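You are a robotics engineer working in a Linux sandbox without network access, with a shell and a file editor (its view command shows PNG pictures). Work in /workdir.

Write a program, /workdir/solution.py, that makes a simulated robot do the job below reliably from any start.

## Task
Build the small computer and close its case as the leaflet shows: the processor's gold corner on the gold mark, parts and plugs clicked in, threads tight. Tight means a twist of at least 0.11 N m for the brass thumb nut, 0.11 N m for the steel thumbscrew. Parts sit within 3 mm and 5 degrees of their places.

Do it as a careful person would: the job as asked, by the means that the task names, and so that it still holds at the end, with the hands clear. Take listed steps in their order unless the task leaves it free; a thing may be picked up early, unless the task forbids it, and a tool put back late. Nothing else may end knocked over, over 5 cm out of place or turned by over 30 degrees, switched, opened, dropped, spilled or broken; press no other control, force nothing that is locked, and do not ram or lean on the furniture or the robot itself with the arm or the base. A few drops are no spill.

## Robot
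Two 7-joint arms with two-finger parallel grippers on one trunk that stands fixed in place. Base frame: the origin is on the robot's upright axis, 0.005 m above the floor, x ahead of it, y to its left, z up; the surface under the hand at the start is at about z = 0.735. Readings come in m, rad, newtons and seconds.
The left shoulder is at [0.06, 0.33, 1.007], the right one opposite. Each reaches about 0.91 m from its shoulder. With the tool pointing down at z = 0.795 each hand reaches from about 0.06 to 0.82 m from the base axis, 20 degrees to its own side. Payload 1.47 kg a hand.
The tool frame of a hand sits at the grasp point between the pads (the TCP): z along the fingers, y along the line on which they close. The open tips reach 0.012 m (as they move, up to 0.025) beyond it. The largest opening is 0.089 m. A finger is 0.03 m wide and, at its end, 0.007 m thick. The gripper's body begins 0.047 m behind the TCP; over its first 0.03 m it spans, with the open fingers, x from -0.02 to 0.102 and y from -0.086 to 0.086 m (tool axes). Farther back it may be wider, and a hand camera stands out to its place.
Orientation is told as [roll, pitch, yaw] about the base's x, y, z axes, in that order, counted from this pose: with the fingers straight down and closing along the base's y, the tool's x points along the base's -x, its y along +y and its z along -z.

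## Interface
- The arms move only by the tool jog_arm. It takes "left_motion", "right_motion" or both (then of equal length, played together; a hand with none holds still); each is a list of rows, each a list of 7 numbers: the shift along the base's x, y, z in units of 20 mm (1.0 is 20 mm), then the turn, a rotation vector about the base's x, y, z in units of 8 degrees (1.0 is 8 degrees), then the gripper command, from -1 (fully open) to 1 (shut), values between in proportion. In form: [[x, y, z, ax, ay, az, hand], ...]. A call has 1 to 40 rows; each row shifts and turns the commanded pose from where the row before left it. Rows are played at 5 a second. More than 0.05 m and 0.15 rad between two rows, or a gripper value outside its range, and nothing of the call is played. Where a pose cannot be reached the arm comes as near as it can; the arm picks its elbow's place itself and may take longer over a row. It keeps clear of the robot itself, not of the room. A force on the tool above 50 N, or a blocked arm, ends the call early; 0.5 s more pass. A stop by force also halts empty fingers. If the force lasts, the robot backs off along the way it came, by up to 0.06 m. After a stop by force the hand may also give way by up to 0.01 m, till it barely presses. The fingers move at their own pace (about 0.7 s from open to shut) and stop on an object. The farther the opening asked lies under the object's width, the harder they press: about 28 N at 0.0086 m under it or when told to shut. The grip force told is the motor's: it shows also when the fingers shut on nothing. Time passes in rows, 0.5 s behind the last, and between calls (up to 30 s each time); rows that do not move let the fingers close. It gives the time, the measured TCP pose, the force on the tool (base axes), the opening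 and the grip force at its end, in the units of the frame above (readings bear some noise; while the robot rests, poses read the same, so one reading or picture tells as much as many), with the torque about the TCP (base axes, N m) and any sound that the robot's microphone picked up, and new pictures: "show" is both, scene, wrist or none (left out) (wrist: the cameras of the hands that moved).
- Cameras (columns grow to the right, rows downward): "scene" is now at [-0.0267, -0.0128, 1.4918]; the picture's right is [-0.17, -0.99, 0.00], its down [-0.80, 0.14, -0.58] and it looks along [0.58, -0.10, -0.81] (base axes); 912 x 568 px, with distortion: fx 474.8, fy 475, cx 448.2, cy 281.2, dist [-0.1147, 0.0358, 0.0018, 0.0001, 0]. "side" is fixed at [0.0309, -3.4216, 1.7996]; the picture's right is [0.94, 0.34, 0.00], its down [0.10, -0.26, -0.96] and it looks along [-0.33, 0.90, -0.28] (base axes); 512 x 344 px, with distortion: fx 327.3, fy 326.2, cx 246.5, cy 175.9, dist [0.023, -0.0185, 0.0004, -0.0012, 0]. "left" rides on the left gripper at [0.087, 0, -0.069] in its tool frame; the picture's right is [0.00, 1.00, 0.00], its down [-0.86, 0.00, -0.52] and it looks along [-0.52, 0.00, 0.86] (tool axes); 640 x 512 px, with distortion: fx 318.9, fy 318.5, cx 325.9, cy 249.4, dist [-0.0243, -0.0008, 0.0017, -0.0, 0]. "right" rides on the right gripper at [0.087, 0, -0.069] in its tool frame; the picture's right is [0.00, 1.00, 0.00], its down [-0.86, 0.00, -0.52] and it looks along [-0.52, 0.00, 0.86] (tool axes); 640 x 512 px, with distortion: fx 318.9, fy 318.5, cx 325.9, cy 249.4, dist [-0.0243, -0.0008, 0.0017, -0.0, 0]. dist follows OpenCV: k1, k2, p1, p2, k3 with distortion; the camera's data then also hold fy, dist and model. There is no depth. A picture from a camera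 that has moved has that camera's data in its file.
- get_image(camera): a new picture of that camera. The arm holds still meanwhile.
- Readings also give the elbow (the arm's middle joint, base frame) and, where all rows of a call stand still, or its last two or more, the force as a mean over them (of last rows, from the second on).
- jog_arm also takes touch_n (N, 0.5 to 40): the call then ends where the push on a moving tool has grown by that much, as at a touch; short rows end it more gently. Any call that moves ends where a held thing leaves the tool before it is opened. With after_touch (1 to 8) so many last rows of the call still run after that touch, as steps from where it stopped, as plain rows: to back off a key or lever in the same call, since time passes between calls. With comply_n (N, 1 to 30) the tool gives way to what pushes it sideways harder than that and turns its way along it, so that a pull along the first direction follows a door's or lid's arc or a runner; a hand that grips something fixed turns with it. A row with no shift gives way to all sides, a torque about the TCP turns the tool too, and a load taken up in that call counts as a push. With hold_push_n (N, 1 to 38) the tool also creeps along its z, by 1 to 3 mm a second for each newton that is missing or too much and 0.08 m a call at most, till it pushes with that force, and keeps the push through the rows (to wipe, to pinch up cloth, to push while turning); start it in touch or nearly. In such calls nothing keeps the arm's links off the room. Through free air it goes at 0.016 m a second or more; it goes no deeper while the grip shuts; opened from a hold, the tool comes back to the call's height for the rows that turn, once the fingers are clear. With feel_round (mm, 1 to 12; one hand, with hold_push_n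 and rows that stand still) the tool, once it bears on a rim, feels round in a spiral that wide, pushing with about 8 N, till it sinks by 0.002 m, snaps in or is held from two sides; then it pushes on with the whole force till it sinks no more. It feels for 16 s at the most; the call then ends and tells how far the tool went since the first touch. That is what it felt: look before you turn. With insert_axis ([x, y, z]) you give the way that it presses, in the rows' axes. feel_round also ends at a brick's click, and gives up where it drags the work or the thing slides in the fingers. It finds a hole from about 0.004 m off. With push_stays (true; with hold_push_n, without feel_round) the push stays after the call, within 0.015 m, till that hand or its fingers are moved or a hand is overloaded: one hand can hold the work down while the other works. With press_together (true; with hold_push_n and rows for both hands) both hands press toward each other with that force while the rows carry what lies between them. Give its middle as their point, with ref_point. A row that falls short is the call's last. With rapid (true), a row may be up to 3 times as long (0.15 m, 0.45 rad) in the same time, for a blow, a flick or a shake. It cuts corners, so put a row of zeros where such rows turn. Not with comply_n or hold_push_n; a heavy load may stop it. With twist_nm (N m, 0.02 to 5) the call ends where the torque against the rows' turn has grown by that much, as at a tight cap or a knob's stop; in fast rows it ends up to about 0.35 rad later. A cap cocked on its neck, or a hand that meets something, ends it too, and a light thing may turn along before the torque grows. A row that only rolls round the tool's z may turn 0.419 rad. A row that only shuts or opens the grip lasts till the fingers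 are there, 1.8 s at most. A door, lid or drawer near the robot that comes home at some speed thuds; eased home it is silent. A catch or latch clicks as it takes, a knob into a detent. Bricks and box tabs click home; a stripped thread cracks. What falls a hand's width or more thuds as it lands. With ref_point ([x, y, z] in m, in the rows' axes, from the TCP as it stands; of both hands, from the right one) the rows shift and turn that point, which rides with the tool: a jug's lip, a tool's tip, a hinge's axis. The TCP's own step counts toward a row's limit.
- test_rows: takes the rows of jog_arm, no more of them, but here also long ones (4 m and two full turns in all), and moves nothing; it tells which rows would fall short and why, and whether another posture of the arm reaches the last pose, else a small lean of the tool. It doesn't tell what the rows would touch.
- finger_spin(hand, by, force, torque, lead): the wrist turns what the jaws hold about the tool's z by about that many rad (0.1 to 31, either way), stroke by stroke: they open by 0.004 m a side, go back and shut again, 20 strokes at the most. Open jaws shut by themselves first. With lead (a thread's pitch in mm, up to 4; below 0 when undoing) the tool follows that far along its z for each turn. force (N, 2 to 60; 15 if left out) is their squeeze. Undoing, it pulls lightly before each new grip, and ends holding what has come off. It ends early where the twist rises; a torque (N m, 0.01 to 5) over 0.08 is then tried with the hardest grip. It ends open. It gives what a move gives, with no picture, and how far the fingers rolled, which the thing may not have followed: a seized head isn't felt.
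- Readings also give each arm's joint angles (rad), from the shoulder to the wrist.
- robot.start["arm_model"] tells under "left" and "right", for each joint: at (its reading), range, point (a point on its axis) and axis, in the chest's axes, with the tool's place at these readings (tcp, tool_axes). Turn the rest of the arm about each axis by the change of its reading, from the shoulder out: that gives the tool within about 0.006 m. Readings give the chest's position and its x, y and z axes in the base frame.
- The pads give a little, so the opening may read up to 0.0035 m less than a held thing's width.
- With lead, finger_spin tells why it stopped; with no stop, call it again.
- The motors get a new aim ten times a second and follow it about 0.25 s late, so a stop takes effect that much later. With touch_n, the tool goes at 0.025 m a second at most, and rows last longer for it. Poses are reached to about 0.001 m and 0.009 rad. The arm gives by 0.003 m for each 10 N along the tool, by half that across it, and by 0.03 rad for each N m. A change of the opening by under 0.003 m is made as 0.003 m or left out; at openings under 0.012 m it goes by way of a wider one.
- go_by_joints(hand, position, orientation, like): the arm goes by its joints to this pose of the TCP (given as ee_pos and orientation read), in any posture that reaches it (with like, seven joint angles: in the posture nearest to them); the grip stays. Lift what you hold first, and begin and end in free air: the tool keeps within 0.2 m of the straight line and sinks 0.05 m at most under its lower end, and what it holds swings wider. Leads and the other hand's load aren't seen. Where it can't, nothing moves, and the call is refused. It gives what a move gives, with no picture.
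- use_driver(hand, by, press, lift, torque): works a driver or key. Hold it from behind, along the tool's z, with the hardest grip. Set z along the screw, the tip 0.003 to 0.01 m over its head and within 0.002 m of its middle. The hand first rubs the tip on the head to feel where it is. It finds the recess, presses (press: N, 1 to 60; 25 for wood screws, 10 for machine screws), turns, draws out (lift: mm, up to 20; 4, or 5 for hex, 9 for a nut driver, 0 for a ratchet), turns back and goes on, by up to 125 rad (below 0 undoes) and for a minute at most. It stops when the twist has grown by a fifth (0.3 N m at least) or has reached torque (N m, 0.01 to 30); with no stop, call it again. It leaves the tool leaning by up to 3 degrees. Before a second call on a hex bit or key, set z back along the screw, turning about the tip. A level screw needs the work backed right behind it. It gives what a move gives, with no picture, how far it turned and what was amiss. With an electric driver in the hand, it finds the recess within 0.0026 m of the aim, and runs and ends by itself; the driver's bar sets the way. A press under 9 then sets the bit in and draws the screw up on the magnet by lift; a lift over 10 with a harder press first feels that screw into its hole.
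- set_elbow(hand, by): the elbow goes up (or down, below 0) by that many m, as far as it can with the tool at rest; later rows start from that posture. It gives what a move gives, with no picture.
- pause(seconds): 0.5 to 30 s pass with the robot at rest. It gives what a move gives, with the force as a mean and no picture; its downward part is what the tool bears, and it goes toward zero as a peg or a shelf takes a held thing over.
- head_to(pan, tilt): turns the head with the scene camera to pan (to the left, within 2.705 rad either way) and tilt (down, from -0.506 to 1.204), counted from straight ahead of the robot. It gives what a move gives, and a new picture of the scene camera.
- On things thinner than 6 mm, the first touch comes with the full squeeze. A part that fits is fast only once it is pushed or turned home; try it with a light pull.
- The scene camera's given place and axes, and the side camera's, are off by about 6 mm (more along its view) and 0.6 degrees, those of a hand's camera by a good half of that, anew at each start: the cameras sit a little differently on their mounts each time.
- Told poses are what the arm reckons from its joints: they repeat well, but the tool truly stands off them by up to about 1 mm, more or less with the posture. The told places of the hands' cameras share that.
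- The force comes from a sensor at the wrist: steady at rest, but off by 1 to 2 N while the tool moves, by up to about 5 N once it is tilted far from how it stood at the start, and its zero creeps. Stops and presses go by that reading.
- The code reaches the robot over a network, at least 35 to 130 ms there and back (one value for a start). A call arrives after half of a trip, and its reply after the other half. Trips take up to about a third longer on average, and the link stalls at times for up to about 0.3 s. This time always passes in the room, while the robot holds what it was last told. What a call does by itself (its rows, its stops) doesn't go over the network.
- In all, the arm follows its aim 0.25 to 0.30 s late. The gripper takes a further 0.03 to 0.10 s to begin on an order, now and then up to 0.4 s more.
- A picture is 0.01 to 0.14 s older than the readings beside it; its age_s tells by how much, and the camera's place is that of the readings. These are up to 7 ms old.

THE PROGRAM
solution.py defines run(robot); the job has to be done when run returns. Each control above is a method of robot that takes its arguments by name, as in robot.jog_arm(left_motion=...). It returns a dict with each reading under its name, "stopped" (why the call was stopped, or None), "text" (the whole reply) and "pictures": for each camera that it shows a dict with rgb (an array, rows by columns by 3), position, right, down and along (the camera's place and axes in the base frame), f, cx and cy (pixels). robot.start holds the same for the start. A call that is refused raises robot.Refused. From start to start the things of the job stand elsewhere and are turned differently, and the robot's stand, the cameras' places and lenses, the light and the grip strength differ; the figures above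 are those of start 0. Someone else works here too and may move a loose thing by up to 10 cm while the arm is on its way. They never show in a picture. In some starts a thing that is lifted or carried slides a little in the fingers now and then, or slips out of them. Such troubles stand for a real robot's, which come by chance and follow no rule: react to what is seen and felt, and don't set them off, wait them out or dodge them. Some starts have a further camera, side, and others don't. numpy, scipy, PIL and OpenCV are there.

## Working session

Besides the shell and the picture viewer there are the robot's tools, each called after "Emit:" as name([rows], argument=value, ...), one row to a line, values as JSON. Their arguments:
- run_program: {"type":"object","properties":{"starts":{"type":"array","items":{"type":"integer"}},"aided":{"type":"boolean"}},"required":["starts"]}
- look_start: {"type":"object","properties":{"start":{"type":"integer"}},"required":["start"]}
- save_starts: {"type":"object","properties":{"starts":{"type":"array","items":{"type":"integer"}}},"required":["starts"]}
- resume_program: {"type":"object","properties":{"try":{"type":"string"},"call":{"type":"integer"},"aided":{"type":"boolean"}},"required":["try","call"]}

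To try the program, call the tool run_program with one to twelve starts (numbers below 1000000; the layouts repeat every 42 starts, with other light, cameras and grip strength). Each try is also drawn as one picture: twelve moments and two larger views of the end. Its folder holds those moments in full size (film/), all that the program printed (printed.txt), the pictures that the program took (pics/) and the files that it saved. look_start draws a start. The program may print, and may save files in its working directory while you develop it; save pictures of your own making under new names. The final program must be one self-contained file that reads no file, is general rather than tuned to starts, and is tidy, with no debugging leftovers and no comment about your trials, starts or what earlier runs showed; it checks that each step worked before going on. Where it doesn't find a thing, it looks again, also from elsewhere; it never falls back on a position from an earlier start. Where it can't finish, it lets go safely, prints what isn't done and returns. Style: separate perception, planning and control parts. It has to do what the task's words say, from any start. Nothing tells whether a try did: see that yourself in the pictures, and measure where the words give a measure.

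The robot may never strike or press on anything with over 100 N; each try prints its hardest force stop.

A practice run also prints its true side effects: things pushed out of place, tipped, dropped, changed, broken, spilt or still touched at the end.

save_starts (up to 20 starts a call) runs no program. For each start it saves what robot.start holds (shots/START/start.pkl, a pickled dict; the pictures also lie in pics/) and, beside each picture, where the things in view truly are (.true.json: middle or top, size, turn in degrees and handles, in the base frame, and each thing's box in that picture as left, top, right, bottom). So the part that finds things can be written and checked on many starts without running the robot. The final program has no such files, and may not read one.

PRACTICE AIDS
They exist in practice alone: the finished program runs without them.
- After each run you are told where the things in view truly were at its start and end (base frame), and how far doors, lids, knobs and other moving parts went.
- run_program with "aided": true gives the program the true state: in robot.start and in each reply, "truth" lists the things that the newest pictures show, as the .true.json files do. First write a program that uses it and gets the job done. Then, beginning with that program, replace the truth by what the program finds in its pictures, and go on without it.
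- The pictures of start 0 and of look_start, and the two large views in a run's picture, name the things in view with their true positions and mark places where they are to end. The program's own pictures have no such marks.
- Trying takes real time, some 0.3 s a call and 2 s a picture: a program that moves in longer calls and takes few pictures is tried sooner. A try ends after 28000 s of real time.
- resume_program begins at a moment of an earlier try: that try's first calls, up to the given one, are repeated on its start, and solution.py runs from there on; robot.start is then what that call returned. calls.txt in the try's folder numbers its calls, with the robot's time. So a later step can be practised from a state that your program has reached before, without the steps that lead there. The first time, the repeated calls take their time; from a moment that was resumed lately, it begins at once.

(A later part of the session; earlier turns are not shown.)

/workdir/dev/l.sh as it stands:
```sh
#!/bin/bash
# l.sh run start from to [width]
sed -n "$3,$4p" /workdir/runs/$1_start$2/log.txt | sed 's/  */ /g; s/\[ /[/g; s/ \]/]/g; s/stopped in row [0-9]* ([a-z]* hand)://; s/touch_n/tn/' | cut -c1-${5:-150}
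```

```bash
cd /workdir && cat src/f_scene.py
```

```text
BENCH_HEIGHT = 0.738
BENCH_BY_CASE = shift_mm(-242, 645)
LEAST_MERIT, SURE_MERIT = 0.25, 0.42


class Scene:
    """Where the things are, as far as the pictures have shown."""

    def __init__(self, parts):
        self.case, self.bench, self.leaflet, self.tray = (Thing(*named) for named in (
            ("case", CASE), ("bench", BENCH), ("leaflet", LEAFLET), ("tray", TRAY)))
        self.card_rack, self.disk_rack = Thing("card holder", CARD_RACK), Thing("disk holder", DISK_RACK)
        self.parts, self.hood = parts, next(part for part in parts if part.shape is HOOD)
        self.things = [self.case, self.bench, self.leaflet, self.tray, self.card_rack, self.disk_rack, *parts]

    @property
    def level(self):
        return self.case.T[2, 3]

    def scenery(self, *without):
        return Shape.join([FLOOR] + [thing.placed for thing in self.things if thing.T is not None and thing not in without])

    def held_by(self, thing):
        return [part for part in self.parts if part.home and part.home[0] == thing.name]

    def holder_of(self, part):
        return next((thing for thing in self.things if part in self.held_by(thing)), None)

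    def is_behind_case(self, part):
        x, y, _ = apply(inverse(self.case.T) @ part.T, part.middle)
        return x > 0.118 and abs(y) < 0.2

    def nearest_place(self, part):
        """Of the poses in the case that seat a part, the one nearest to how it stands."""
        return min((part.seat @ twin for twin in part.twins), key=lambda place: gap(self.case.T @ place, part.T)[1])

    def is_in_place(self, part, distance=0.0022, angle=3 * DEG):
        return np.all(np.less(gap(self.case.T @ self.nearest_place(part), part.T), (distance, angle)))

    def laden(self, thing):
        """The shape of a thing with the parts that it holds, and the scenery round them."""
        held = self.held_by(thing)
        return Shape.join([thing.shape, *(part.shape.at(part.home[1]) for part in held)]), self.scenery(thing, *held)

    def move(self, thing, T):
        """Gives a thing a new pose, or none; the parts that it holds go with it."""
        thing.T = T
        for part in self.held_by(thing):
            part.T = None if T is None else T @ part.home[1]

    def obstacles(self, *without):
        """Coarse boxes for the arms to keep off; until the case is found, room for any layout."""
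        if self.case.T is None:
            walls = [WALLS[:1].at(flat_pose(x, 0.5, 0.7, yaw * DEG)) for x, yaw in ((0.1, 16), (0.65, -16))]
            return Shape.join([TRUNK, *walls, Shape.of(box((150, 2000), 3000, (0, 900), GREY), box((720, 2000), 3000, (0, 1010), GREY))])
        boxes = [TRUNK, WALLS.at(self.bench.T), CASE_BULK.at(self.case.T)]
        if self.hood.T is None or self.disk_rack.T is None:
            boxes.append(BENCH.at(self.bench.T @ shift(z=0.16)))
        return Shape.join(boxes + [thing.placed[thing.shape.hard] if thing.shape.hard.sum() < 5 else thing.bounds.at(thing.T)
                                   for thing in self.things[1:] if thing.T is not None and thing not in without
                                   and (thing.T[2, 3] < self.level + 0.06 or thing is self.hood)])

    def finger_obstacles(self, part):
        """All that the fingers must keep off when they handle a part; they may graze the bench."""
        return Shape.join([self.scenery(part, self.bench), Shape.join([BENCH, WALLS]).at(self.bench.T @ shift_mm(z=-1))])

    def find_case(self, views):
        """Finds the case roughly; the bench and the leaflet get a first place beside it."""
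        ground = Shape.of(box(9000, 9000, (700, 725), BENCH_BLUE))
        T = sweep(CASE, shift(0.57, 0, BENCH_HEIGHT), 0.22, 30, views, ground)[1]
        fit = fit_shape(CASE, T, freedom(T, (7, 7, 9), (0.3, 0.3, 2)), clearest_views(views, CASE.at(T), ground, 1), ground, 5, 2)
        log("find_case", round(fit.support, 2), fit.count, pp(fit.T))  #DEV
        if fit.support > 0.4 and fit.count > 500:
            self.case.T = flat_pose(*fit.T[:3, 3], yaw_of(fit.T))
            self.bench.T, self.leaflet.T = self.case.T @ BENCH_BY_CASE, self.case.T @ shift(0.18, 0.33)
        return self.case.T is not None

    def calibrate(self, views, shifts, turns):
        """Fits the case in each view, then solves for its pose and for the errors of the cameras' mounts."""
        mounts = list({id(view.mount): view.mount for view in views}.values())
        ground = FLOOR.at(shift(z=self.level))
        ground.colour = BENCH.colour
        fits = [fit_shape(CASE, self.case.T, freedom(self.case.T, shifts, turns), [view], ground, 5, 2) for view in views]
        usable = [(view, fit) for view, fit in zip(views, fits) if fit.count > 300 and fit.support > 0.4]
        arm_error = np.diag(np.repeat((0.35 * MM, 0.04 * DEG), 3) ** 2)
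        weights = [np.linalg.cholesky(np.linalg.inv(9 * fit.covariance + arm_error)).T for _, fit in usable]

        def residuals(unknown):
            case, errors = twisted(self.case.T, unknown[:6]), unknown[6:].reshape(-1, 6)
            mount_of = {id(mount): twisted(np.eye(4), error) for mount, error in zip(mounts, errors)}
            apart = [case[2, :2] / (0.03 * DEG), (errors / np.repeat((8 * MM, 0.5 * DEG), 3)).ravel()]
            for (view, fit), weight in zip(usable, weights):
                seen = view.told @ mount_of[id(view.mount)] @ inverse(view.T) @ fit.T
                apart.append(weight @ twist_between(case, seen))
                if view.touch is not None:
                    apart.append((apply(inverse(seen), view.touch)[2:] - BOARD_TOP * MM) / (0.1 * MM))
            return np.concatenate(apart)

        solution = least_squares(residuals, np.zeros(6 + 6 * len(mounts)), loss="soft_l1", x_scale=MM)
        log("calibrate", len(usable), np.array([f.support for f in fits]), "touch", np.array([apply(inverse(f.T), v.touch)[2] * 1e3 - 16 for v, f in usable if v.touch is not None]), "rms", np.sqrt(np.mean(solution.fun ** 2)).round(2), solution.x * 1e3)  #DEV
        change = twisted(self.case.T, solution.x[:6]) @ inverse(self.case.T)
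        for thing in self.things:
            thing.T = None if thing.T is None else change @ thing.T
        for mount, error in zip(mounts, solution.x[6:].reshape(-1, 6)):
            mount[:] = twisted(np.eye(4), error)
        return all(sum(view.mount is mount for view, _ in usable) >= 4 for mount in mounts)

    def fit(self, thing, guess, free, views, tries=1, trace=None):
        shape, scenery = self.laden(thing)
        views = clearest_views(views, shape.at(guess), scenery)
        fit = fit_shape(shape, guess, free, views, scenery, min(1.6 + 35 * thing.size, 6), tries)
        fit.colour = colour_agreement(shape.at(fit.T), views, scenery)
        fit.presence = trace.presence(fit.T) if trace else 0
        fit.doubts = sum(gap(T, fit.T)[0] < 0.006 for T in thing.misses) + 5 * (scenery.distance(apply(fit.T, thing.middle)) < -MM)
        return fit

    def anchor(self, views):
        """For each view, the correction that puts the case in its place: the arm's error. Follows the case if it has slid."""
        def fit_each():
            shape = Shape.join([CASE, HOOD.at(self.hood.home[1])]) if self.hood.seated else CASE
            scenery = self.scenery(self.case, self.hood.seated and self.hood)
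            fits = [fit_shape(shape, self.case.T, freedom(self.case.T, 1.3, 0.18), [view], scenery, 5) for view in views]
            log("    anchor", *("%.2f %d %s" % (fit.support, fit.count, tw(self.case.T, fit.T)) for fit in fits))  #DEV
            return fits, max(fits, key=lambda fit: fit.count)

        fits, widest = fit_each()
        if widest.count > 150 and widest.support < 0.4:
            found = self.search(self.case, [self.case.T], 0.11, 30, views)
            if found.support > widest.support + 0.08:
                self.move(self.case, flat_pose(*found.T[:2, 3], self.level, yaw_of(found.T)))
                fits, widest = fit_each()
        good = [fit.count > 80 and fit.support > 0.3 for fit in fits]
        drift = sum(twist_between(self.case.T, fit.T) * usable for fit, usable in zip(fits, good)) / 4
        self.move(self.case, twisted(self.case.T, drift * (1, 1, 0, 0, 0, 1)))
        return [self.case.T @ inverse(fit.T) if usable else np.eye(4) for fit, usable in zip(fits, good)]

    def follow(self, thing, views, shifts, turns, frame=None, further=4):
        """Fits a thing near where it is thought to be, or further off if it is not there; tells its support, or 0 if it is not seen."""
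        frame = shift(*apply(thing.T, thing.middle)) if frame is None else frame
        free = freedom(thing.T, shifts, turns, frame)
        near, far = self.fit(thing, thing.T, free, views), self.fit(thing, thing.T, (free.T * further).T, views, 3)
        fit = max(near, far, key=lambda fit: fit.support * np.sqrt(max(near.count, far.count))
                  - 0.17 * np.linalg.norm(twist_between(thing.T, fit.T) @ np.linalg.pinv(free)))
        log("    follow", thing.name, "near %.2f far %.2f c %.2f n %d" % (near.support, far.support, fit.colour, fit.count), "moved", tw(frame, fit.T @ inverse(thing.T) @ frame))  #DEV
        note_fit(self, thing, fit, views)  #DEV
        seen = (fit.support - 0.18) * np.sqrt(fit.count) > 1.2 and (fit.colour > 0.1 or fit.support > 0.45)
        if seen:
            self.move(thing, fit.T)
        return fit.support * seen

    def is_perched(self, thing, T):
        """Whether a loose thing would lie on or lean against something other than the bench."""
        return thing.shape.at(T).corners()[:, 2].min() > self.level + 0.003 or thing.slant(T, thing.rests) > 10 * DEG

    def follow_resting(self, part, views):
        """Fits a part that rests on something, after the holder that it stands in; tells its support."""
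        holder = self.holder_of(part)
        if holder not in (None, self.case) and not self.follow(holder, views, (1, 1, 0), (0, 0, 0.4)):
            return 0
        height, tilt = (1.5, 3) if not holder and self.is_perched(part, part.T) else (0.3, 0.1)
        return self.follow(part, views, (1.5, 1.5, height), (tilt, tilt, 0.05 / part.size), further=(4, 4, 1, 1, 1, 4))

    def settle(self, part, views):
        """Lets a loose part tilt or rise, if that fits the views clearly better."""
        frame = shift(*apply(part.T, part.middle))
        level, free = (self.fit(part, part.T, freedom(part.T, *play, frame), views, 3)
                       for play in (((2, 2, 0.1), (0, 0, 3)), (2, (4, 4, 3))))
        log("    settle", part.name, "%.2f %.2f" % (level.support, free.support), tw(part.T, level.T), tw(part.T, free.T))  #DEV
        part.T = free.T if free.support > level.support + 0.08 else level.T

    def orient(self, part, views):
        """Tells by its markings which way round a part lies whose outline does not show that."""
        if part.shape in MARKINGS:
            (ways, marks), scenery = MARKINGS[part.shape], self.scenery(part)
            views = clearest_views(views, part.placed, scenery, 12 if part.shape is FAN else 4)
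            log("    orient", part.name, np.array([sum(marks(part.T @ way, view, scenery) for view in views) for way in ways]))  #DEV
            best = max(ways, key=lambda way: sum(marks(part.T @ way, view, scenery) for view in views))
            part.T, part.home = part.T @ best, part.home and (part.home[0], part.home[1] @ best)

    def search(self, thing, guesses, reach, leeway, views, trace=None):
        """The best fit of a thing that rests near one of the guesses."""
        shape, scenery = self.laden(thing)
        found = sorted((sweep(shape, T, reach, leeway, views, scenery, trace) for T in guesses), key=lambda hit: -hit[0])
        log("  swept", [((apply(T, thing.middle)[:2] * 1e3).astype(int).tolist(), round(s, 2)) for s, T in found[:4]])  #DEV
        fits, play = [Fit(None)], 1.2 + 8 * thing.size
        for score, T in found[:8 if trace else 3 + len(found) // 12]:
            if score > 0.6 * found[0][0]:
                height, tilt = (4, 7) if self.is_perched(thing, T) else (0.1, 0)
                free = freedom(T, (play, play, height), (tilt, tilt, 1.5 + 0.1 / thing.size), shift(*apply(T, thing.middle)))
                fits += [self.fit(thing, T @ way, free, views, 1, trace) for way in turns(1 + (thing is self.hood))]
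        fits.sort(key=lambda fit: -fit.merit)
        log("search", thing.name, *("(%.2f s%.2f c%.2f p%.2f n%d %s)" % (f.merit, f.support, f.colour, f.presence, f.count, (apply(f.T, thing.middle) * 1e3).round()) for f in fits[:3] if f.T is not None))  #DEV
        return fits[0]

    def find_near(self, thing, guesses, leeway, views):
        """Finds a large thing within some 14 cm of a guess, by a finer search if need be; tells whether it was found."""
        fit = self.search(thing, guesses, 0.14, leeway, views)
        if fit.support < 0.35:
            tiles = [shift(x, y) @ T for T in guesses for x, y in itertools.product((-0.085, 0, 0.085), repeat=2)]
            fit = max(fit, self.search(thing, tiles, 0.045, leeway, views), key=lambda fit: fit.support)
        if fit.support > 0.22:
            self.move(thing, fit.T)
        return fit.support > 0.22

    def find_fixtures(self, views):
        """Finds the bench, the leaflet, the hood and the holders, with the parts that stand in them."""
        self.move(self.case, self.case.T)
        self.bench.T, self.leaflet.T = self.case.T @ BENCH_BY_CASE, None
        self.bench.T = fit_shape(BENCH, self.bench.T, freedom(self.bench.T, (8, 8, 0), (0, 0, 0.3), self.case.T), views,
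                                 Shape.join([self.scenery(self.bench), TRUNK]), 12).T
        return all([self.find_near(thing, [self.case.T @ shift(x, y) for x in xs], leeway, views) for thing, xs, y, leeway in (
            (self.hood, (-0.08, 0.04, 0.16), -0.43, 90), (self.leaflet, (0.22,), 0.33, 15), (self.tray, (-0.17,), 0.11, 15),
            (self.disk_rack, (-0.1,), 0.42, 60), (self.card_rack, (0.08,), 0.37, 45))])

    def bench_spots(self, part, views):
        """The places on the bench that have a part's colours."""
        hiding = Shape.join([TRUNK, self.scenery(part, self.bench)[1:]])
        height = part.shape.at(part.rests[0]).centre[:, 2].max()
        grid = apply(self.bench.T, np.dstack(np.broadcast_arrays(*np.ogrid[0:0.6:0.003, -1.24:-0.01:0.003], height)))
        return colour_spots(part.shape, np.median(part.bounds.half), grid, views, hiding, 10 if part.pitch else 6) - height * Z

    def fit_at_home(self, part, views, trace):
        """The fit of a part in its holder, which is looked for first."""
        holder = self.holder_of(part)
        if not holder or holder is not self.case and not self.find_near(holder, [holder.T], 90, views):
            return Fit(None)
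        T = holder.T @ part.home[1]
        fit = self.fit(part, T, freedom(T, 1.5, 1.5), views, 2, trace)
        log("  at home", part.name, "s%.2f c%.2f p%.2f n%d" % (fit.support, fit.colour, fit.presence, fit.count), tw(T, fit.T))  #DEV
        fit.support += -0.1 if holder is self.case else 0.1
        return fit

    def find(self, part, views, trace=None):
        """Finds a part in its holder, where its trace is, or else lying or leaning on the bench; tells the merit of the best fit."""
        def weigh(guesses, handicap=0.0):
            fit = self.search(part, guesses, 0.008 if trace else 0.8 * min(part.size, 0.025), 180, views, trace)
            ranked.append((fit.merit - handicap, fit))
            ranked.sort(key=lambda entry: -entry[0])

        at_home = self.fit_at_home(part, views, trace)
        ranked = [(at_home.merit + 0.08, at_home)]
        if trace:
            weigh(trace.flat_poses())
            weigh(trace.tipped_poses(), 0.05)
        else:
            places = self.bench_spots(part, views)
            for count, rest in enumerate(part.rests):
                if count < 2 or ranked[0][0] < SURE_MERIT + 0.08:
                    weigh([shift(*place) @ rest for place in places])
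            for _, fit in ranked[:3]:
                if fit.merit > 0.6 * LEAST_MERIT and ranked[0][0] < SURE_MERIT:
                    foot = shift(*apply(fit.T, part.middle)[:2], part.shape.at(fit.T).corners()[:, 2].min())
                    weigh([foot @ T for T in part.leanings()], 0.05)
        best = ranked[0][1]
        if best.merit > LEAST_MERIT:
            part.T, part.astray = best.T, best.merit < SURE_MERIT
            if best is not at_home:
                part.home = None
                self.settle(part, views)
            if best is not at_home or part.shape is not MEMORY:
                self.orient(part, views)
        return best.merit
```

```bash
cd /workdir && cat dev/q.sh; dev/q.sh 021 12 830 925 170
```

```text
#!/bin/bash
# q.sh run start from to [width]: without calls and sweeps
sed -n "$3,$4p" /workdir/runs/$1_start$2/log.txt | grep -v "^ *#\|swept\|spots\|stroke\|anchor" | sed 's/  */ /g; s/\[ /[/g; s/ \]/]/g; s/<run_path>.Failed: //' | cut -c1-${5:-130}
search power plug (1.24 s0.65 c0.90 p0.86 n461 [584. -162. 785.]) (0.95 s0.49 c0.91 p0.87 n475 [589. -163. 785.])
search power plug (1.26 s0.65 c0.90 p0.86 n470 [584. -163. 785.]) (1.24 s0.64 c0.91 p0.86 n465 [584. -163. 785.]) (1.23 s0.64 c0.91 p0.86 n474 [584. -162. 785.])
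 settle power plug 0.64 0.64 [-0.02 -0. -0.02 -0. 0.01 -0.] [-0.01 -0.01 -0.02 -0.01 -0.02 -0.16]
FAILED the fingers have no room to take the power plug
 trace [([581, -166], 0.71)]
search power plug (1.00 s0.63 c0.87 p0.86 n472 [584. -162. 785.]) (0.69 s0.40 c0.79 p0.85 n447 [583. -170. 785.])
search power plug (1.02 s0.64 c0.87 p0.86 n462 [584. -162. 785.]) (1.01 s0.63 c0.87 p0.86 n468 [584. -162. 785.]) (0.99 s0.62 c0.87 p0.86 n466 [584. -162. 785.])
 settle power plug 0.64 0.64 [-0.01 -0. -0.01 0. -0.01 0.] [-0.01 -0.01 -0.01 0.08 -0.02 -0.]
FAILED the fingers have no room to take the power plug
 trace [([578, -166], 0.71)]
search power plug (0.85 s0.63 c0.86 p0.87 n466 [584. -162. 785.]) (0.84 s0.61 c0.89 p0.86 n444 [585. -163. 785.])
search power plug (0.87 s0.63 c0.89 p0.87 n474 [584. -162. 785.]) (0.86 s0.62 c0.89 p0.87 n460 [584. -162. 785.]) (0.85 s0.62 c0.89 p0.87 n454 [585. -163. 785.])
 settle power plug 0.62 0.63 [0.05 -0.02 -0.05 -0. 0.08 0.] [0.05 -0.46 -0.06 -0.66 0.08 -0.06]
 pick right 6 cost 6.61 width 29.3 open 38.1 [614.6 -170. 806.6 -176.9 0.3 170.9]
 follow power plug near 0.56 far 0.61 c 0.93 n 226 moved [-0.43 0.39 1.34 2.28 1.52 -0.1]
FAILED the fingers met something
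 trace [([581, -166], 0.71)]
search power plug (0.78 s0.65 c0.90 p0.86 n463 [584. -162. 784.]) (0.73 s0.62 c0.90 p0.86 n430 [584. -162. 784.])
search power plug (0.78 s0.65 c0.90 p0.87 n477 [585. -163. 785.]) (0.77 s0.65 c0.90 p0.86 n461 [584. -162. 784.]) (0.77 s0.64 c0.90 p0.86 n456 [584. -162. 785.])
 settle power plug 0.65 0.65 [-0. 0. -0.01 -0. -0.01 -0.] [0.01 -0.04 -0.01 -0.1 0. 0.01]
 pick right 6 cost 11.82 width 29.3 open 32.2 [614.6 -169.7 806.2 -175.8 -0.1 170.9]
 follow power plug near 0.68 far 0.64 c 0.93 n 228 moved [-0.38 0.52 1.66 2.5 3.78 -0.47]
FAILED the fingers met something
 trace [([581, -166], 0.7)]
search power plug (0.66 s0.66 c0.90 p0.86 n462 [584. -162. 785.]) (0.63 s0.63 c0.90 p0.86 n428 [584. -162. 785.])
search power plug (0.67 s0.38 c0.81 p0.85 n465 [583. -170. 786.]) (0.66 s0.66 c0.90 p0.86 n461 [584. -162. 785.]) (0.66 s0.66 c0.90 p0.86 n458 [584. -162. 785.])
 settle power plug 0.66 0.66 [0.01 0. 0.01 -0. 0.01 0.] [0.01 -0.05 0. -0.09 0.04 -0.01]
 pick right 6 cost 12.47 width 29.3 open 33.5 [614.6 -169.6 806.4 -175.8 0. 170.8]
 follow power plug near 0.68 far 0.68 c 0.92 n 226 moved [-0.02 0.03 0.86 2.25 0.92 -0.1]
FAILED the fingers met something
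GAVE UP Traceback (most recent call last):
 File "solution.py", line 2629, in run
 try: persist(B.install,part)
 ~~~~~~~^^^^^^^^^^^^^^^^
 File "solution.py", line 2562, in persist
 return skill(*arguments)
```

```bash
cd /workdir && dev/l.sh 021 12 785 830 190; sed -n 1,40p dev/views.py
```

```text
 pressed 17 [0.3 -1. 14.5] [0.05 0.04 0.] sank 1.8 over floor 6.1 False
 #694 t=1041.3 L jog p [480.6 -54.7 797.6] err [4.8 -3.5 8.9] F [2.2 -0.2 12.5] w 8.4 {'heard': 'snap'}
 pressed 17 [1.6 -0.8 11.8] [-0.04 -0.07 0.01] sank 3.1 over floor 3.0 True
 #695 t=1042.7 L jog p [480.5 -54.8 797.5] err [-0.1 -0.1 -0.1] F [-1.9 2.5 2.] w 8.4 
 FELT data plug [-0.28 0. 0.91 0.83 0. 0.08]
 #696 t=1043.7 L jog p [481.4 -56. 797.3] err [0.8 -1.3 -0.3] F [-0.7 0.1 0.2] w 20.4 
 #697 t=1045.2 L jog {'tn': 7} p [461.7 -52. 800.6] err [0.8 -0.6 0.] F [0.6 -0.1 0.3] w 20.4 
 #698 t=1048.7 L jog {'tn': 4} p [461.5 -52.2 860.3] err [0.7 -0.8 -0.3] F [0.6 -0.1 0.1] w 20.4 
 anchor 0.60 1217 [0. 0.12 -0.03 0.05 -0.11 0.01] 0.56 1419 [-0. 0.05 -0. 0.02 0.02 0.02]
 follow data plug near 0.48 far 0.51 c 0.59 n 227 moved [0.39 0.9 0.83 -1.53 0.34 -0.09]
 RESULT data plug [0.21 0.48 0.83 -1.56 0.09 -0.09]
 #701 t=1054.3 R go_ p [245.7 112.7 824.5] err [-0.7 0.1 0.3] F [0.6 0.2 0.2] w 0.0 {'UNLIKE': [0.0, 0.0, -0.03, -0.0, -0.12, 0.0, 0.1]}
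 #702 t=1056.6 R go_ p [224.6 -156.1 853.3] err [-0.2 0.1 0.4] F [0.3 0.3 -0.3] w 0.0 
 #703 t=1058.2 R go_ p [399.1 -430.8 1130.5] err [-0.9 -0.8 0.5] F [0.5 0.4 -0.4] w 0.0 
PART power plug cpu 138
 pick right 6 cost 5.97 width 29.3 open 42.0 [613.8 -171.5 806.1 180. -0. 170.6]
 #704 t=1061.2 L go_ p [400.4 339.9 1130.5] err [0.4 -0.1 0.5] F [0.5 -0.2 0.] w 20.4 
 #705 t=1062.7 R go_ p [446.6 -313.3 1086.2] err [-0.2 0.1 -0.1] F [0.7 0.2 -0.4] w 0.0 
 #707 t=1064.9 R go_ p [581.5 -166.3 1086.7] err [-0.3 -1.4 0.4] F [0.7 -0.1 -0.1] w 0.0 
 #709 t=1066.1 R go_ p [581.4 -13.6 1087.] err [-0.4 -1.7 0.7] F [0.6 -0.1 -0.3] w 0.0 
 #711 t=1067.5 R go_ p [445.3 135.1 1086.8] err [-1.5 -1.5 0.5] F [0.8 0.3 -0.2] w 0.0 
 #713 t=1069.5 R jog p [446.6 136.1 1086.4] err [-0.2 -0.5 0.1] F [0.7 -0.1 0.2] w 42.0 
 #714 t=1074.2 R go_ p [613.9 -171.8 911.2] err [0.1 -0.3 0.1] F [0.3 -0.1 -0.2] w 42.0 
 #715 t=1075.4 R jog p [613.7 -171.3 861.] err [-0.1 0.2 -0.1] F [0.6 -0.1 0.] w 42.0 
 follow power plug near 0.53 far 0.53 c 0.93 n 227 moved [-0.04 0.6 -0.12 0. 0.01 0.03]
 #717 t=1076.3 R jog p [613.3 -170.5 841.5] err [-0.5 0.4 0.5] F [0.6 0.3 -0.3] w 42.0 
 #718 t=1078.8 R jog {'tn': 6} p [613.9 -171. 805.7] err [0.2 -0.1 -0.3] F [0.4 0.3 -0.2] w 42.0 
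 #719 t=1079.8 R jog p [613.9 -171.1 805.9] err [0.2 -0.2 -0.1] F [0.5 0.3 -0.3] w 30.0 
 #720 t=1081.0 R jog {'tn': 14} p [613.7 -171.1 815.4] err [-0. -0.2 -0.6] F [0.6 0.2 -1.8] w 30.0 
 #721 t=1082.0 R jog {'tn': 7} p [613.7 -171. 822.3] err [-0. -0.1 -0.6] F [0.5 0.1 -2.3] w 30.0 
DROP power plug [613.7 -171. 822.3 -179.9 0.1 170.5]
 #722 t=1083.0 R jog p [613.9 -171. 823.4] err [0.2 -0.1 0.5] F [0.3 -0.2 -0.5] w 38.1 
 #723 t=1083.9 R jog p [613.8 -170.9 823.2] err [0.1 0. 0.3] F [0.3 -0.2 -0.5] w 38.1 
 #724 t=1085.1 R jog p [613.8 -170.9 823.2] err [0.1 0. 0.3] F [0.3 -0.3 -0.5] w 0.0 
FAILED <run_path>.Failed: it slipped out of the fingers
 #725 t=1086.2 R jog p [613.9 -170.7 913.3] err [0.2 0.2 0.4] F [0.7 -0.2 -0.7] w 0.0 
 #726 t=1089.8 R go_ p [446.5 -312.8 1086.2] err [-0.2 0.5 -0.3] F [0.8 0.4 -0.5] w 0.0 
 #728 t=1092.0 R go_ p [581.9 -165.8 1086.7] err [0.5 -0.3 0.2] F [0.6 0. -0.2] w 0.0 
 #730 t=1094.0 R go_ p [581.3 -13.8 1087.3] err [-0. -1. 0.2] F [0.5 0.3 0.] w 0.0 
 #732 t=1095.4 R go_ p [445.3 132.9 1087.3] err [-0.6 -1.7 0.3] F [0.4 0.1 -0.3] w 0.0 
 trace [([581, -166], 0.71)]
 #734 t=1099.6 R go_ p [499.9 -229.4 949.3] err [0.6 -1.5 0.7] F [0.4 0.3 -0.3] w 0.0 
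 #736 t=1100.9 R go_ p [499.5 -103.6 949.] err [0.2 -0.7 0.4] F [0.4 -0.2 -0.5] w 0.0 
 #738 t=1102.9 R go_ p [592.1 -165. 948.3] err [-0.9 0.4 -0.3] F [0.6 -0.2 0.] w 0.0 
 at home power plug s0.65 c0.91 p0.86 n467 [0.72 -0.71 0.27 -1.51 -0.32 -0.16]
 swept [([585, -162], 0.83), ([583, -162], 0.76)]
# views.py run n1 n2 ... [cols=] [w=]: saved views, upright
exec(open('/workdir/dev/lab.py').read())
o=dict(cols=3,w=420); o.update({a.split('=')[0]:int(a.split('=')[1]) for a in sys.argv if '=' in a}); ims=[]
for a in sys.argv[1:]:
    if 'start' in a: run=a
    elif '=' not in a:
        for f in sorted(glob.glob(f'runs/{run}/v_{int(a):03d}_*' if a.isdigit() else f'runs/{run}/v_*{a}*')):
            v=load_view(f); im=upright(v,cv2.resize(gam(v.rgb[:,:,::-1]),None,fx=o['w']/640,fy=o['w']/640,interpolation=cv2.INTER_AREA)); cv2.putText(im,v.name[:9],(3,14),0,.5,(0,255,255)); ims.append(im)
mont(ims,o['cols'],1)
```

```bash
cd /workdir && grep -n "PLUG\|PSU\|SUPPLY" src/c1_shapes.py | cut -c1-260; sed -n 1,45p src/c1_shapes.py | cut -c1-220
```

```text
101:POWER_PLUG = Shape.of(box(50, 9.2, (0, 7.2), BLACK), box(52, 10.6, (7.2, 29.3), DARK), rod(0, 0, (29.3, 37), 6.8, DARK))
102:DATA_PLUG = Shape.of(box(14, 4.9, (0, 7.2), BLACK), box(15.7, 7.6, (7.2, 29.3), RED), rod(0, 0, (29.3, 34.5), 6, RED))
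def spot(x, y, z, diameter, colour=BLACK):
    """A hole or print on a level face."""
    return rod(x, y, (z, z + 0.05), diameter, colour, hard=False)


def case_shape():
    """The open case with its board: x toward the rear wall, y to the left, z up from the bench."""
    frame = (box(235, (-171.4, 172.4), (0, 5), DARK, sharp=False) + box((115, 116.5), (-169, 170), (5, 122), GREY)
             + box((-113, -111), (-168.3, 169.5), (5, 28), GREY) + box((-111, 115), (167.5, 169.5), (5, 28), GREY)
             + box((-111, 115), (-168.3, -166.3), (5, 28), GREY) + box((-10, 115), (-162.8, -82.2), (5, 45.3), STEEL)
             + well(span(98.3, 26), span(28, 61), (46, 74), 1.8, BLACK))
    for x, y in SCREW_PLACES:
        frame += box((96, 115), span(y, 16), (111, 122), GREY) + spot(x, y, 122, 4.6)
    for x, y in BAY_PLACES:
        frame += well(span(x, 8.6), span(y, 71.6), (5, 48), 1.7, ZINC)
    for x in (53.3, -21.2):
        frame += box(span(x, 12), (-81.5, -68.5), (5, 25.4), BLACK, sharp=False)
    for y in (146.5, 106.5):
        frame += box((106, 115), span(y, 15), (16, 24), GREY)
    board = box((-102, 110), (-61, 164.8), (14.4, BOARD_TOP), BOARD_GREEN) + box(span(-3, 48), span(54, 48), (16, 21.7), WHITE)
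    for k, side in itertools.product(range(4), (-1, 1)):
        board += moved(shift_mm(-3, 54) @ turn(Z * k * np.pi / 2), box((20.6, 23.8), span(side * 16.5, 7), (21.7, 24.9), WHITE))
    for x, y in STUD_PLACES:
        board += rod(x, y, (16, 28), 9, STEEL) + rod(x, y, (28, 40.6), 4, STEEL)
    for x in np.linspace(-28, 26, 7):
        board += rod(x, 94, (16, 23.4), 6.1, STEEL)
    for y in (2, -22):
        board += box(span(-3, 138.4), span(y, 6.5), (16, 22), BLACK)
        board += box(span(-70, 8), span(y, 6.4), (22, 33.3), WHITE) + box(span(64, 8), span(y, 6.4), (22, 33.3), WHITE)
    for y, top in (((50, 68), 42.5), ((28, 44), 33.4), ((6, 22), 44.3), ((-32, -2), 29.3)):
        board += box((86, 115), y, (16, top), STEEL)
    board += (well(span(-60, 32.8), span(130, 32.8), (16, 20.3), 1.9, BLACK) + box(span(-60, 22), span(130, 22), (16, 17), STEEL)
              + well(span(-85.8, 3.8), span(77, 20.8), (16, 23.7), 1.6, BLACK)
              + well(span(22, 50.8), span(-49, 9.8), (16, 23.4), 1.7, WHITE) + well(span(-60, 14.6), span(-50, 5.4), (16, 23), 1.5, RED)
              + well(span(60, 36.4), span(151, 3), (16, 24.3), 2.2, WHITE) + well(span(60, 22.4), span(111, 3), (16, 24.3), 2.2, WHITE))
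    return Shape.of(frame, board)


def tray_shape():
    """The tray, from the middle of the processor's stand; its block has holes for nuts and screws."""
    return Shape.of(box(44, (-277, 33), (0, 4), GREY), box(30, (-272, -97), (4, TRAY_TOP), GREY), box(29, 29, (4, 16), GREY),
                    well(span(0, 4), span(-57, 21), (4, 13.5), 2.8, GREY),
                    *(spot(0, y, TRAY_TOP, 9) for y in NUT_HOLES), *(spot(0, y, TRAY_TOP, 4.2) for y in SCREW_HOLES))
```

```bash
cd /workdir && dev/l.sh 021 12 858 880 190 | grep -v "go_\|swept\|search"; ls runs/021_start12 | grep "v_7[0-9][0-9]" | tr '\n' ' '; OMP_NUM_THREADS=1 python dev/views.py 021_start12 716 739 cols=2 w=640
```

```text
 settle power plug 0.62 0.63 [0.05 -0.02 -0.05 -0. 0.08 0.] [0.05 -0.46 -0.06 -0.66 0.08 -0.06]
 pick right 6 cost 6.61 width 29.3 open 38.1 [614.6 -170. 806.6 -176.9 0.3 170.9]
 #768 t=1145.6 R jog p [590.3 -166. 948.2] err [0.3 -0.6 -0.4] F [0.6 0.1 -0.1] w 38.1 
 #770 t=1151.0 R jog p [614.5 -167.5 861.9] err [-0.3 -0.4 0.4] F [0.6 0.3 -0.2] w 38.1 
 follow power plug near 0.56 far 0.61 c 0.93 n 226 moved [-0.43 0.39 1.34 2.28 1.52 -0.1]
 #772 t=1152.7 R jog p [616.1 -169.7 842.2] err [0.3 0.3 0.4] F [0.6 0.2 -0.1] w 38.1 
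 #773 t=1155.0 R jog {'tn': 6} p [615.5 -170.4 818.8] err [0.8 0.1 12.] F [0.4 0. -0.1] w 38.1  TOUCH 
 #774 t=1157.9 R jog {'tn': 7} p [616.7 -169.9 874.1] err [-0.3 0.1 0.3] F [0.6 -0.1 -0.2] w 38.1 
FAILED <run_path>.Failed: the fingers met something
 #775 t=1158.9 R jog p [617.2 -169.6 913.6] err [0.2 0.4 -0.2] F [0.2 0.1 -0.7] w 38.1 
 #776 t=1160.1 R jog p [617.1 -169.5 913.6] err [0.1 0.5 -0.2] F [0.8 0.2 0.] w 0.0 
 trace [([581, -166], 0.71)]
v_700_right_data-plug.pkl v_706_right_power-plug.pkl v_708_right_power-plug.pkl v_710_right_power-plug.pkl v_712_right_power-plug.pkl v_716_right_power-plug.pkl v_727_right_power-plug.pkl v_729_right_power-plug.pkl v_731_right_power-plug.pkl v_733_right_power-plug.pkl v_735_right_power-plug.pkl v_737_right_power-plug.pkl v_739_right_power-plug.pkl v_741_right_power-plug.pkl v_743_right_power-plug.pkl v_745_right_power-plug.pkl v_747_right_power-plug.pkl v_749_right_power-plug.pkl v_751_right_power-plug.pkl v_753_right_power-plug.pkl v_755_right_power-plug.pkl v_757_right_power-plug.pkl v_759_right_power-plug.pkl v_761_right_power-plug.pkl v_763_right_power-plug.pkl v_765_right_power-plug.pkl v_767_right_power-plug.pkl v_771_right_power-plug.pkl v_778_right_power-plug.pkl v_780_right_power-plug.pkl v_782_right_power-plug.pkl v_784_right_power-plug.pkl v_786_right_power-plug.pkl v_788_right_power-plug.pkl v_790_right_power-plug.pkl v_794_right_power-plug.pkl 
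```

View /tmp/m.png

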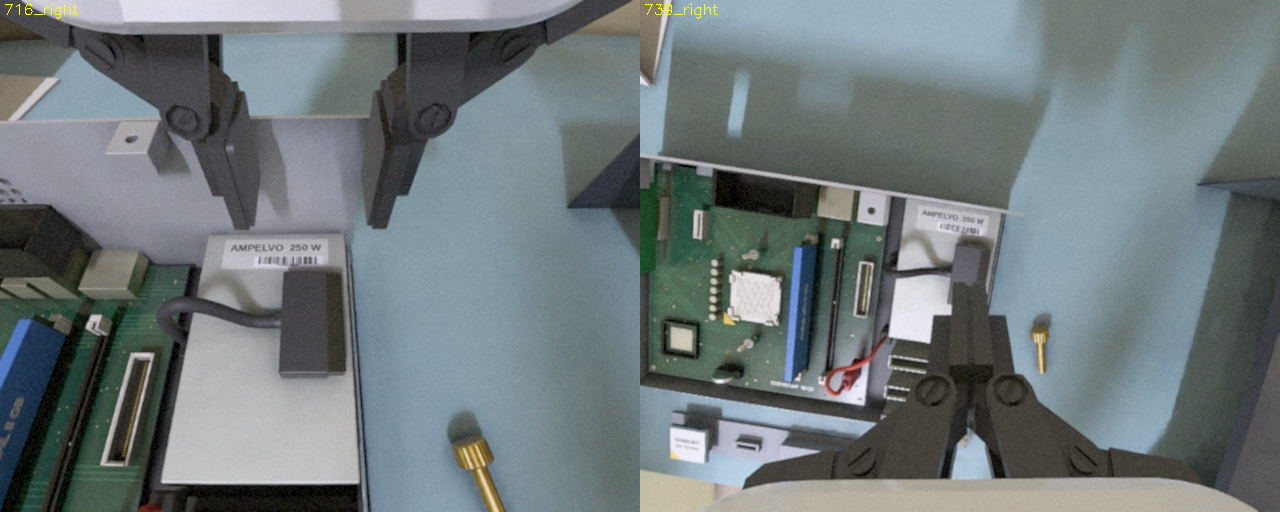

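```bash
cd /workdir && python dev/ev.py 021 2>/dev/null | grep -i "plug\|^start\|^==" | cut -c1-260 | head -60
```

```text
0 data plug @453 D t ho seat
0 power plug @554 D t NO_ROOM@590 t NO_ROOM@604 t ho seat
2 power plug @669 ho STOPPED@701 ho seat
9 power plug @984 SLIP@995 ho seat
12 data plug @679 ho seat IT_FOUND_NO_WAY_THERE;_NOTHING_MOVED@722 seat
12 power plug @799 D t NO_ROOM@835 t NO_ROOM@849 t MET@871 t MET@895 t MET@919 ***
13 power plug @1053 ho STOPPED@1084 ho seat
16 power plug @549 ho STOPPED@583 ho seat
17 data plug @346 D t MISS@458 t NO_ROOM@495 c NOT_FOUND@526 c NOT_FOUND@551 c NOT_FOUND@576 ***
19 power plug @485 D t NO_ROOM@525 t NO_ROOM@541 t MET@568 t NO_ROOM@586 t MET@611 ***
29 power plug @1672 SLIP@1683 ho STOPPED@1721 ho seat
```

```bash
cd /workdir && dev/q.sh 021 19 515 600 150 | grep -v "^search\| trace" | head -30; echo; dev/q.sh 021 17 440 576 150 | grep -v " trace" | cut -c1-110 | head -50
```

```text
 at home power plug s0.69 c0.92 p0.87 n471 [0.93 -1.71 0.21 -2.02 -0.14 -0.55]
 settle power plug 0.69 0.70 [-0. -0. -0. -0. 0. -0.] [-0. 0.01 -0. -0.02 0.04 0.02]
FAILED the fingers have no room to take the power plug
 settle power plug 0.64 0.69 [-0.14 0. 0.03 -0.01 0.16 -0.01] [-0.03 0.05 0.07 -0.09 0.1 -0.32]
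FAILED the fingers have no room to take the power plug
 settle power plug 0.69 0.69 [0.01 0.01 0.04 0. -0.12 -0.01] [0.04 0.22 0.05 0.68 -0.18 0.1]
 pick right 6 cost 8.13 width 29.3 open 35.5 [526. -206. 803.5 -175.6 0.9 -179.9]
 follow power plug near 0.74 far 0.72 c 0.91 n 240 moved [-1.64 0.3 0.97 1.33 4.78 -0.57]
FAILED the fingers met something
 settle power plug 0.71 0.72 [-0.01 -0. 0. -0. 0.01 -0.] [0.03 0.02 0. 0.17 -0.05 -0.11]
FAILED the fingers have no room to take the power plug

search data plug (0.39 s0.37 c0.52 p0.43 n341 [409. -127. 783.]) (0.33 s0.30 c0.47 p0.66 n375 [413. -131. 793.
search data plug (0.99 s0.61 c0.70 p0.89 n424 [413. -130. 792.]) (0.55 s0.37 c0.65 p0.79 n431 [413. -131. 793.
 settle data plug 0.63 0.63 [0.01 0.07 0.04 -0.03 -0.05 0.07] [0.04 0.14 -0.06 -0.01 0.03 0.19]
 pick right 0 cost 3.06 width 8.3 open 21.0 [413.3 -115.1 816.2 -145.9 -21.6 174.2]
 follow data plug near 0.43 far 0.36 c 0.68 n 111 moved [-0.24 -0.08 1.09 0.77 0.57 1.48]
FAILED the fingers missed it
search data plug (0.35 s0.41 c0.44 p0.23 n268 [410. -132. 776.]) (0.21 s0.27 c0.31 p0.37 n254 [407. -124. 762.
search data plug (0.43 s0.39 c0.51 p0.52 n411 [409. -142. 782.]) (0.39 s0.35 c0.49 p0.59 n320 [407. -135. 774.
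 settle data plug 0.39 0.37 [0.09 -0.06 0.01 -0.13 -0.26 -0.42] [-1.7 -3.67 -0.62 -6.73 4.56 -0.89]
 pick right 3 cost 0.79 width 17.4 open 35.3 [421.6 -413. 887.5 -180. 21.8 -76.6]
 follow hood near 0.74 far 0.75 c 0.69 n 994 moved [0.24 -0.59 0.17 0.1 -0.03 -0.1]
FAILED the fingers have no room to take the data plug
search data plug (0.13 s0.36 c0.10 p0.00 n71 [395. 219. 739.]) (0.11 s0.26 c0.14 p0.00 n175 [300. 90. 739.])
search data plug (0.13 s0.36 c0.11 p0.00 n71 [395. 219. 739.]) (0.11 s0.25 c0.14 p0.00 n175 [300. 91. 739.])
search data plug (0.14 s0.33 c0.13 p0.00 n245 [302. 92. 739.]) (0.08 s0.24 c0.23 p0.00 n51 [608. 255. 739.]) (
search data plug (0.14 s0.33 c0.13 p0.00 n245 [302. 92. 739.]) (0.08 s0.24 c0.21 p0.00 n51 [608. 255. 739.]) (
FAILED the data plug was not found
search data plug (0.15 s0.36 c0.13 p0.00 n76 [390. 219. 739.]) (0.15 s0.27 c0.24 p0.00 n163 [213. -425. 738.])
search data plug (0.15 s0.37 c0.13 p0.00 n76 [390. 219. 739.]) (0.14 s0.27 c0.24 p0.00 n163 [213. -425. 738.])
search data plug (0.14 s0.32 c0.13 p0.00 n249 [301. 91. 739.]) (0.13 s0.31 c0.13 p0.00 n247 [301. 91. 739.]) (
search data plug (0.14 s0.32 c0.13 p0.00 n249 [301. 91. 739.]) (0.13 s0.30 c0.13 p0.00 n247 [301. 91. 739.]) (
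FAILED the data plug was not found
search data plug (0.14 s0.26 c0.25 p0.00 n163 [213. -423. 738.]) (0.13 s0.30 c0.14 p0.00 n174 [299. 90. 739.])
search data plug (0.14 s0.26 c0.25 p0.00 n163 [213. -424. 738.]) (0.13 s0.30 c0.14 p0.00 n174 [300. 90. 739.])
search data plug (0.13 s0.24 c0.64 p0.00 n47 [352. 260. 739.]) (0.11 s0.24 c0.16 p0.00 n202 [299. 95. 739.]) (
search data plug (0.13 s0.24 c0.62 p0.00 n47 [352. 260. 739.]) (0.11 s0.24 c0.15 p0.00 n202 [299. 95. 739.]) (
FAILED the data plug was not found
```

```bash
cd /workdir && dev/l.sh 021 17 346 460 170 | grep -v "swept\|^search\| go_" | head -70; ls runs/021_start17 | grep "data-plug" | cut -c3-11 | tr '\n' ' '
```

```text
PART data plug cpu 66
 pick right 6 cost 7.20 width 15.7 open 19.9 [463.7 -173.3 806.9 180. -0. 91.6]
 #305 t=478.9 L jog p [450.6 -35.3 874.8] err [-0.4 0.7 -0.3] F [-0.7 0.1 -0.7] w 18.8 
 #315 t=490.2 R jog p [337.5 139.7 1087.5] err [-0.1 -0.2 0.3] F [0.7 -1. 0.] w 20.0 
 #317 t=495.0 R jog p [463.4 -173.3 861.9] err [-0.3 0. 0.] F [0.2 -0.4 1.] w 20.0 
 follow data plug near 0.79 far 0.80 c 0.52 n 142 moved [-1.11 -0.34 0.16 -0.02 0. -0.18]
 #319 t=496.0 R jog p [462. -174.1 842.1] err [-0.6 -0.4 0.] F [0.4 -0.1 1.1] w 20.0 
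 #320 t=498.6 R jog {'tn': 6} p [462.3 -173.5 806.9] err [-0.3 0.1 -0.2] F [0.2 -0.3 1.1] w 20.0 
 #321 t=499.6 R jog p [462.3 -173.6 806.9] err [-0.3 0. -0.2] F [0.1 -0.5 1.2] w 15.9 
 #322 t=500.9 R jog {'tn': 14} p [462.4 -173.6 816.8] err [-0.2 0. -0.3] F [0.1 -0.1 0.8] w 15.9 
 #323 t=502.4 R jog {'tn': 7} p [462.6 -173.4 833.] err [0. 0.2 -0.3] F [0.2 0. 0.5] w 15.9 
DROP data plug [462.6 -173.4 833. -180. 0.1 91.6]
 #324 t=503.4 R jog p [462.6 -173.4 833.] err [0. 0.2 -0.3] F [0.3 -0.1 0.8] w 24.0 
 #325 t=504.4 R jog p [462.6 -173.4 833.] err [0. 0.2 -0.3] F [0.3 0. 0.8] w 24.0 
 #326 t=505.7 R jog p [462.6 -173.5 833.] err [0. 0.1 -0.3] F [0.3 -0.1 0.8] w 0.0 
FAILED <run_path>.Failed: it slipped out of the fingers
 #327 t=506.7 R jog p [462.2 -173. 883.1] err [-0.4 0.6 -0.2] F [0.2 -0.2 0.9] w 0.0 
 trace [([462, -151], 0.77)]
 at home data plug s0.67 c0.36 p0.88 n296 [0.35 -1.32 -0.11 0.54 -1.09 -1.2]
 settle data plug 0.67 0.74 [-0.05 -0.04 -0.09 0.03 -0.21 -0.] [-0.11 -0.57 -0.01 0.41 -0.08 1.63]
 pick left 8 cost 12.95 width 15.7 open 28.4 [459.9 -155.4 808.4 171.4 0. 92.6]
 #343 t=543.7 L jog p [400.2 340.2 1130.1] err [0.2 0.2 0.1] F [-0.8 0.2 -0.1] w 28.1 
 #347 t=554.2 L jog p [451.8 -155.5 862.7] err [0.1 0.2 -0.1] F [-0.4 -0.2 -0.2] w 28.1 
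 follow data plug near 0.78 far 0.78 c 0.76 n 141 moved [-0.56 0.15 0.12 0.24 4.22 0.39]
 #349 t=555.3 L jog p [458.4 -155.9 843.6] err [-0. -0.2 -0.] F [-0.5 -0.1 -0.3] w 28.1 
 #350 t=558.0 L jog {'tn': 6} p [460.7 -155.8 808.6] err [-0.4 -0.5 -0.1] F [-0.4 0.4 -0.1] w 28.1 
 #351 t=559.0 L jog p [460.7 -155.8 808.7] err [-0.4 -0.5 -0.] F [-0.6 0.5 0.2] w 16.4 
 #352 t=560.2 L jog {'tn': 14} p [460.7 -155.5 818.4] err [-0.4 -0.2 -0.3] F [-0.8 -0.1 -0.8] w 16.4 
 follow data plug near 0.65 far 0.67 c 0.31 n 188 moved [-1.96 -0.12 1.26 0.21 -0.18 -0.31]
 #354 t=564.0 L jog {'tn': 7} p [402.8 -129.9 833.4] err [0.7 -0.5 -0.2] F [0.3 0.1 -0.7] w 16.4 
 #355 t=567.4 L jog {'tn': 2.5} p [402.3 -130.2 814.] err [0.2 -0.8 230.4] F [0.2 0.1 0.7] w 15.9  TOUCH 
 #356 t=568.5 L jog p [402.3 -130.2 813.9] err [0. 0. -0.1] F [0.1 0.2 0.] w 30.0 
 #357 t=570.5 L jog {'tn': 7} p [402.1 -146.3 838.9] err [-1.1 16.2 -19.6] F [0. 0.4 0.] w 30.0 {'left hand out of reach, approached as far as the arm can': 'row 2 (row 2
 #358 t=571.6 L jog p [393.4 -133.8 869.3] err [0.1 0.3 0.4] F [-0.2 0.7 0.7] w 30.0 
 trace [([411, -130], 0.75), ([459, -127], 0.42)]
 settle data plug 0.63 0.63 [0.05 -0.03 -0. -0.09 -0.12 0.17] [0.07 0. -0.07 -0.01 -0.17 -0.13]
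 pick right 5 cost 3.51 width 8.3 open 26.2 [408. -114.2 818. 148.3 4.3 6.2]
 #381 t=603.7 R jog p [468.6 -126.8 936.3] err [0.2 -0.7 -0.2] F [1.2 -1. 0.2] w 26.0 
 #383 t=606.4 R jog p [407.7 -85. 864.6] err [-0.7 0. -0.] F [2. -0.2 1.3] w 26.0 
 follow data plug near 0.38 far 0.44 c 0.76 n 49 moved [-0.54 0.66 0.55 -0.54 0.22 0.35]
 #385 t=607.4 R jog p [407.8 -85.4 885.] err [-0.6 -0.4 0.4] F [2.1 -0.2 1.3] w 26.0 
 #386 t=608.4 R jog p [407.7 -85.6 884.3] err [-0.7 -0.6 -0.3] F [2. -0.3 1.2] w 0.0 
 trace [([411, -130], 0.76), ([459, -130], 0.44)]
 settle data plug 0.63 0.63 [0.01 0.07 0.04 -0.03 -0.05 0.07] [0.04 0.14 -0.06 -0.01 0.03 0.19]
 pick right 0 cost 3.06 width 8.3 open 21.0 [413.3 -115.1 816.2 -145.9 -21.6 174.2]
 #409 t=642.3 R jog p [467.7 -129.1 936.] err [-0.7 0.1 -0.5] F [1. -1.2 0.1] w 20.8 
 #412 t=648.4 R jog p [432.6 -86.3 858.4] err [-0.5 -0.2 -0.1] F [1.1 -0.3 1.8] w 20.8 
 follow data plug near 0.43 far 0.36 c 0.68 n 111 moved [-0.24 -0.08 1.09 0.77 0.57 1.48]
 #414 t=650.2 R jog p [404.9 -98.2 847.1] err [0.4 0.9 -0.2] F [1.2 -0.2 1.9] w 20.8 
 #415 t=652.9 R jog {'tn': 6} p [413.4 -115.3 818.2] err [0.5 0.2 0.7] F [0.7 -1.1 4.4] w 20.8 
 #416 t=658.5 R jog p [413.2 -114.9 817.7] err [0.3 0.6 0.2] F [0.5 -0.6 2.6] w 2.0 
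 #417 t=659.5 R jog p [412.8 -114.7 817.5] err [-0.1 0.8 0.] F [0. 0.8 0.8] w 20.4 
 #418 t=660.5 R jog {'tn': 6} p [413.2 -115.6 816.3] err [-0.2 0.8 0.5] F [0.2 1.3 1.1] w 20.4 
 #419 t=661.6 R jog p [413.1 -115.7 816.5] err [-0.3 0.7 0.7] F [0.4 -0.8 2.7] w 0.0 
 #420 t=662.6 R jog p [412.8 -115.3 816.2] err [-0.6 1.1 0.4] F [0.2 1.3 0.8] w 20.8 
 #421 t=665.7 R jog {'tn': 7} p [433.1 -86.4 858.3] err [0.3 1.1 -0.] F [1.2 -0.3 1.7] w 20.8 
FAILED <run_path>.Failed: the fingers missed it
 #422 t=666.5 R jog p [432.4 -86.6 888.7] err [-0.4 0.9 0.4] F [1.1 -0.5 1.6] w 20.8 
 #423 t=667.5 R jog p [432.8 -86.5 889.1] err [-0. 1. 0.8] F [1.1 -0.3 1.8] w 0.0 
318_data- 348_data- 353_data- 384_data- 413_data- 454_data- 342_data- 380_data- 408_data- 450_data- 308_right 310_right 312_right 314_right 318_right 329_right 331_right 333_right 335_right 338_right 340_right 342_right 348_left_ 353_left_ 361_right 363_right 365_right 367_right 370_right 372_right 374_right 376_right 378_right 380_right 384_right 389_right 391_right 393_right 395_right 398_right 400_right 402_right 404_right 406_right 408_right 413_right 425_right 427_right 429_right 431_right 434_right 436_right 438_right 440_right 442_right 444_right 446_right 448_right 450_right 454_right 467_right 469_right 471_right 476_left_ 478_left_ 480_left_ 482_left_ 486_right 488_right 491_right 494_right 496_right 498_right 500_right 504_left_ 506_left_ 508_left_ 511_right 513_right 515_right 518_right 520_right 522_right 524_right 528_left_ 530_left_ 532_left_ 534_left_ 537_right 539_right 541_right 543_right 
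```

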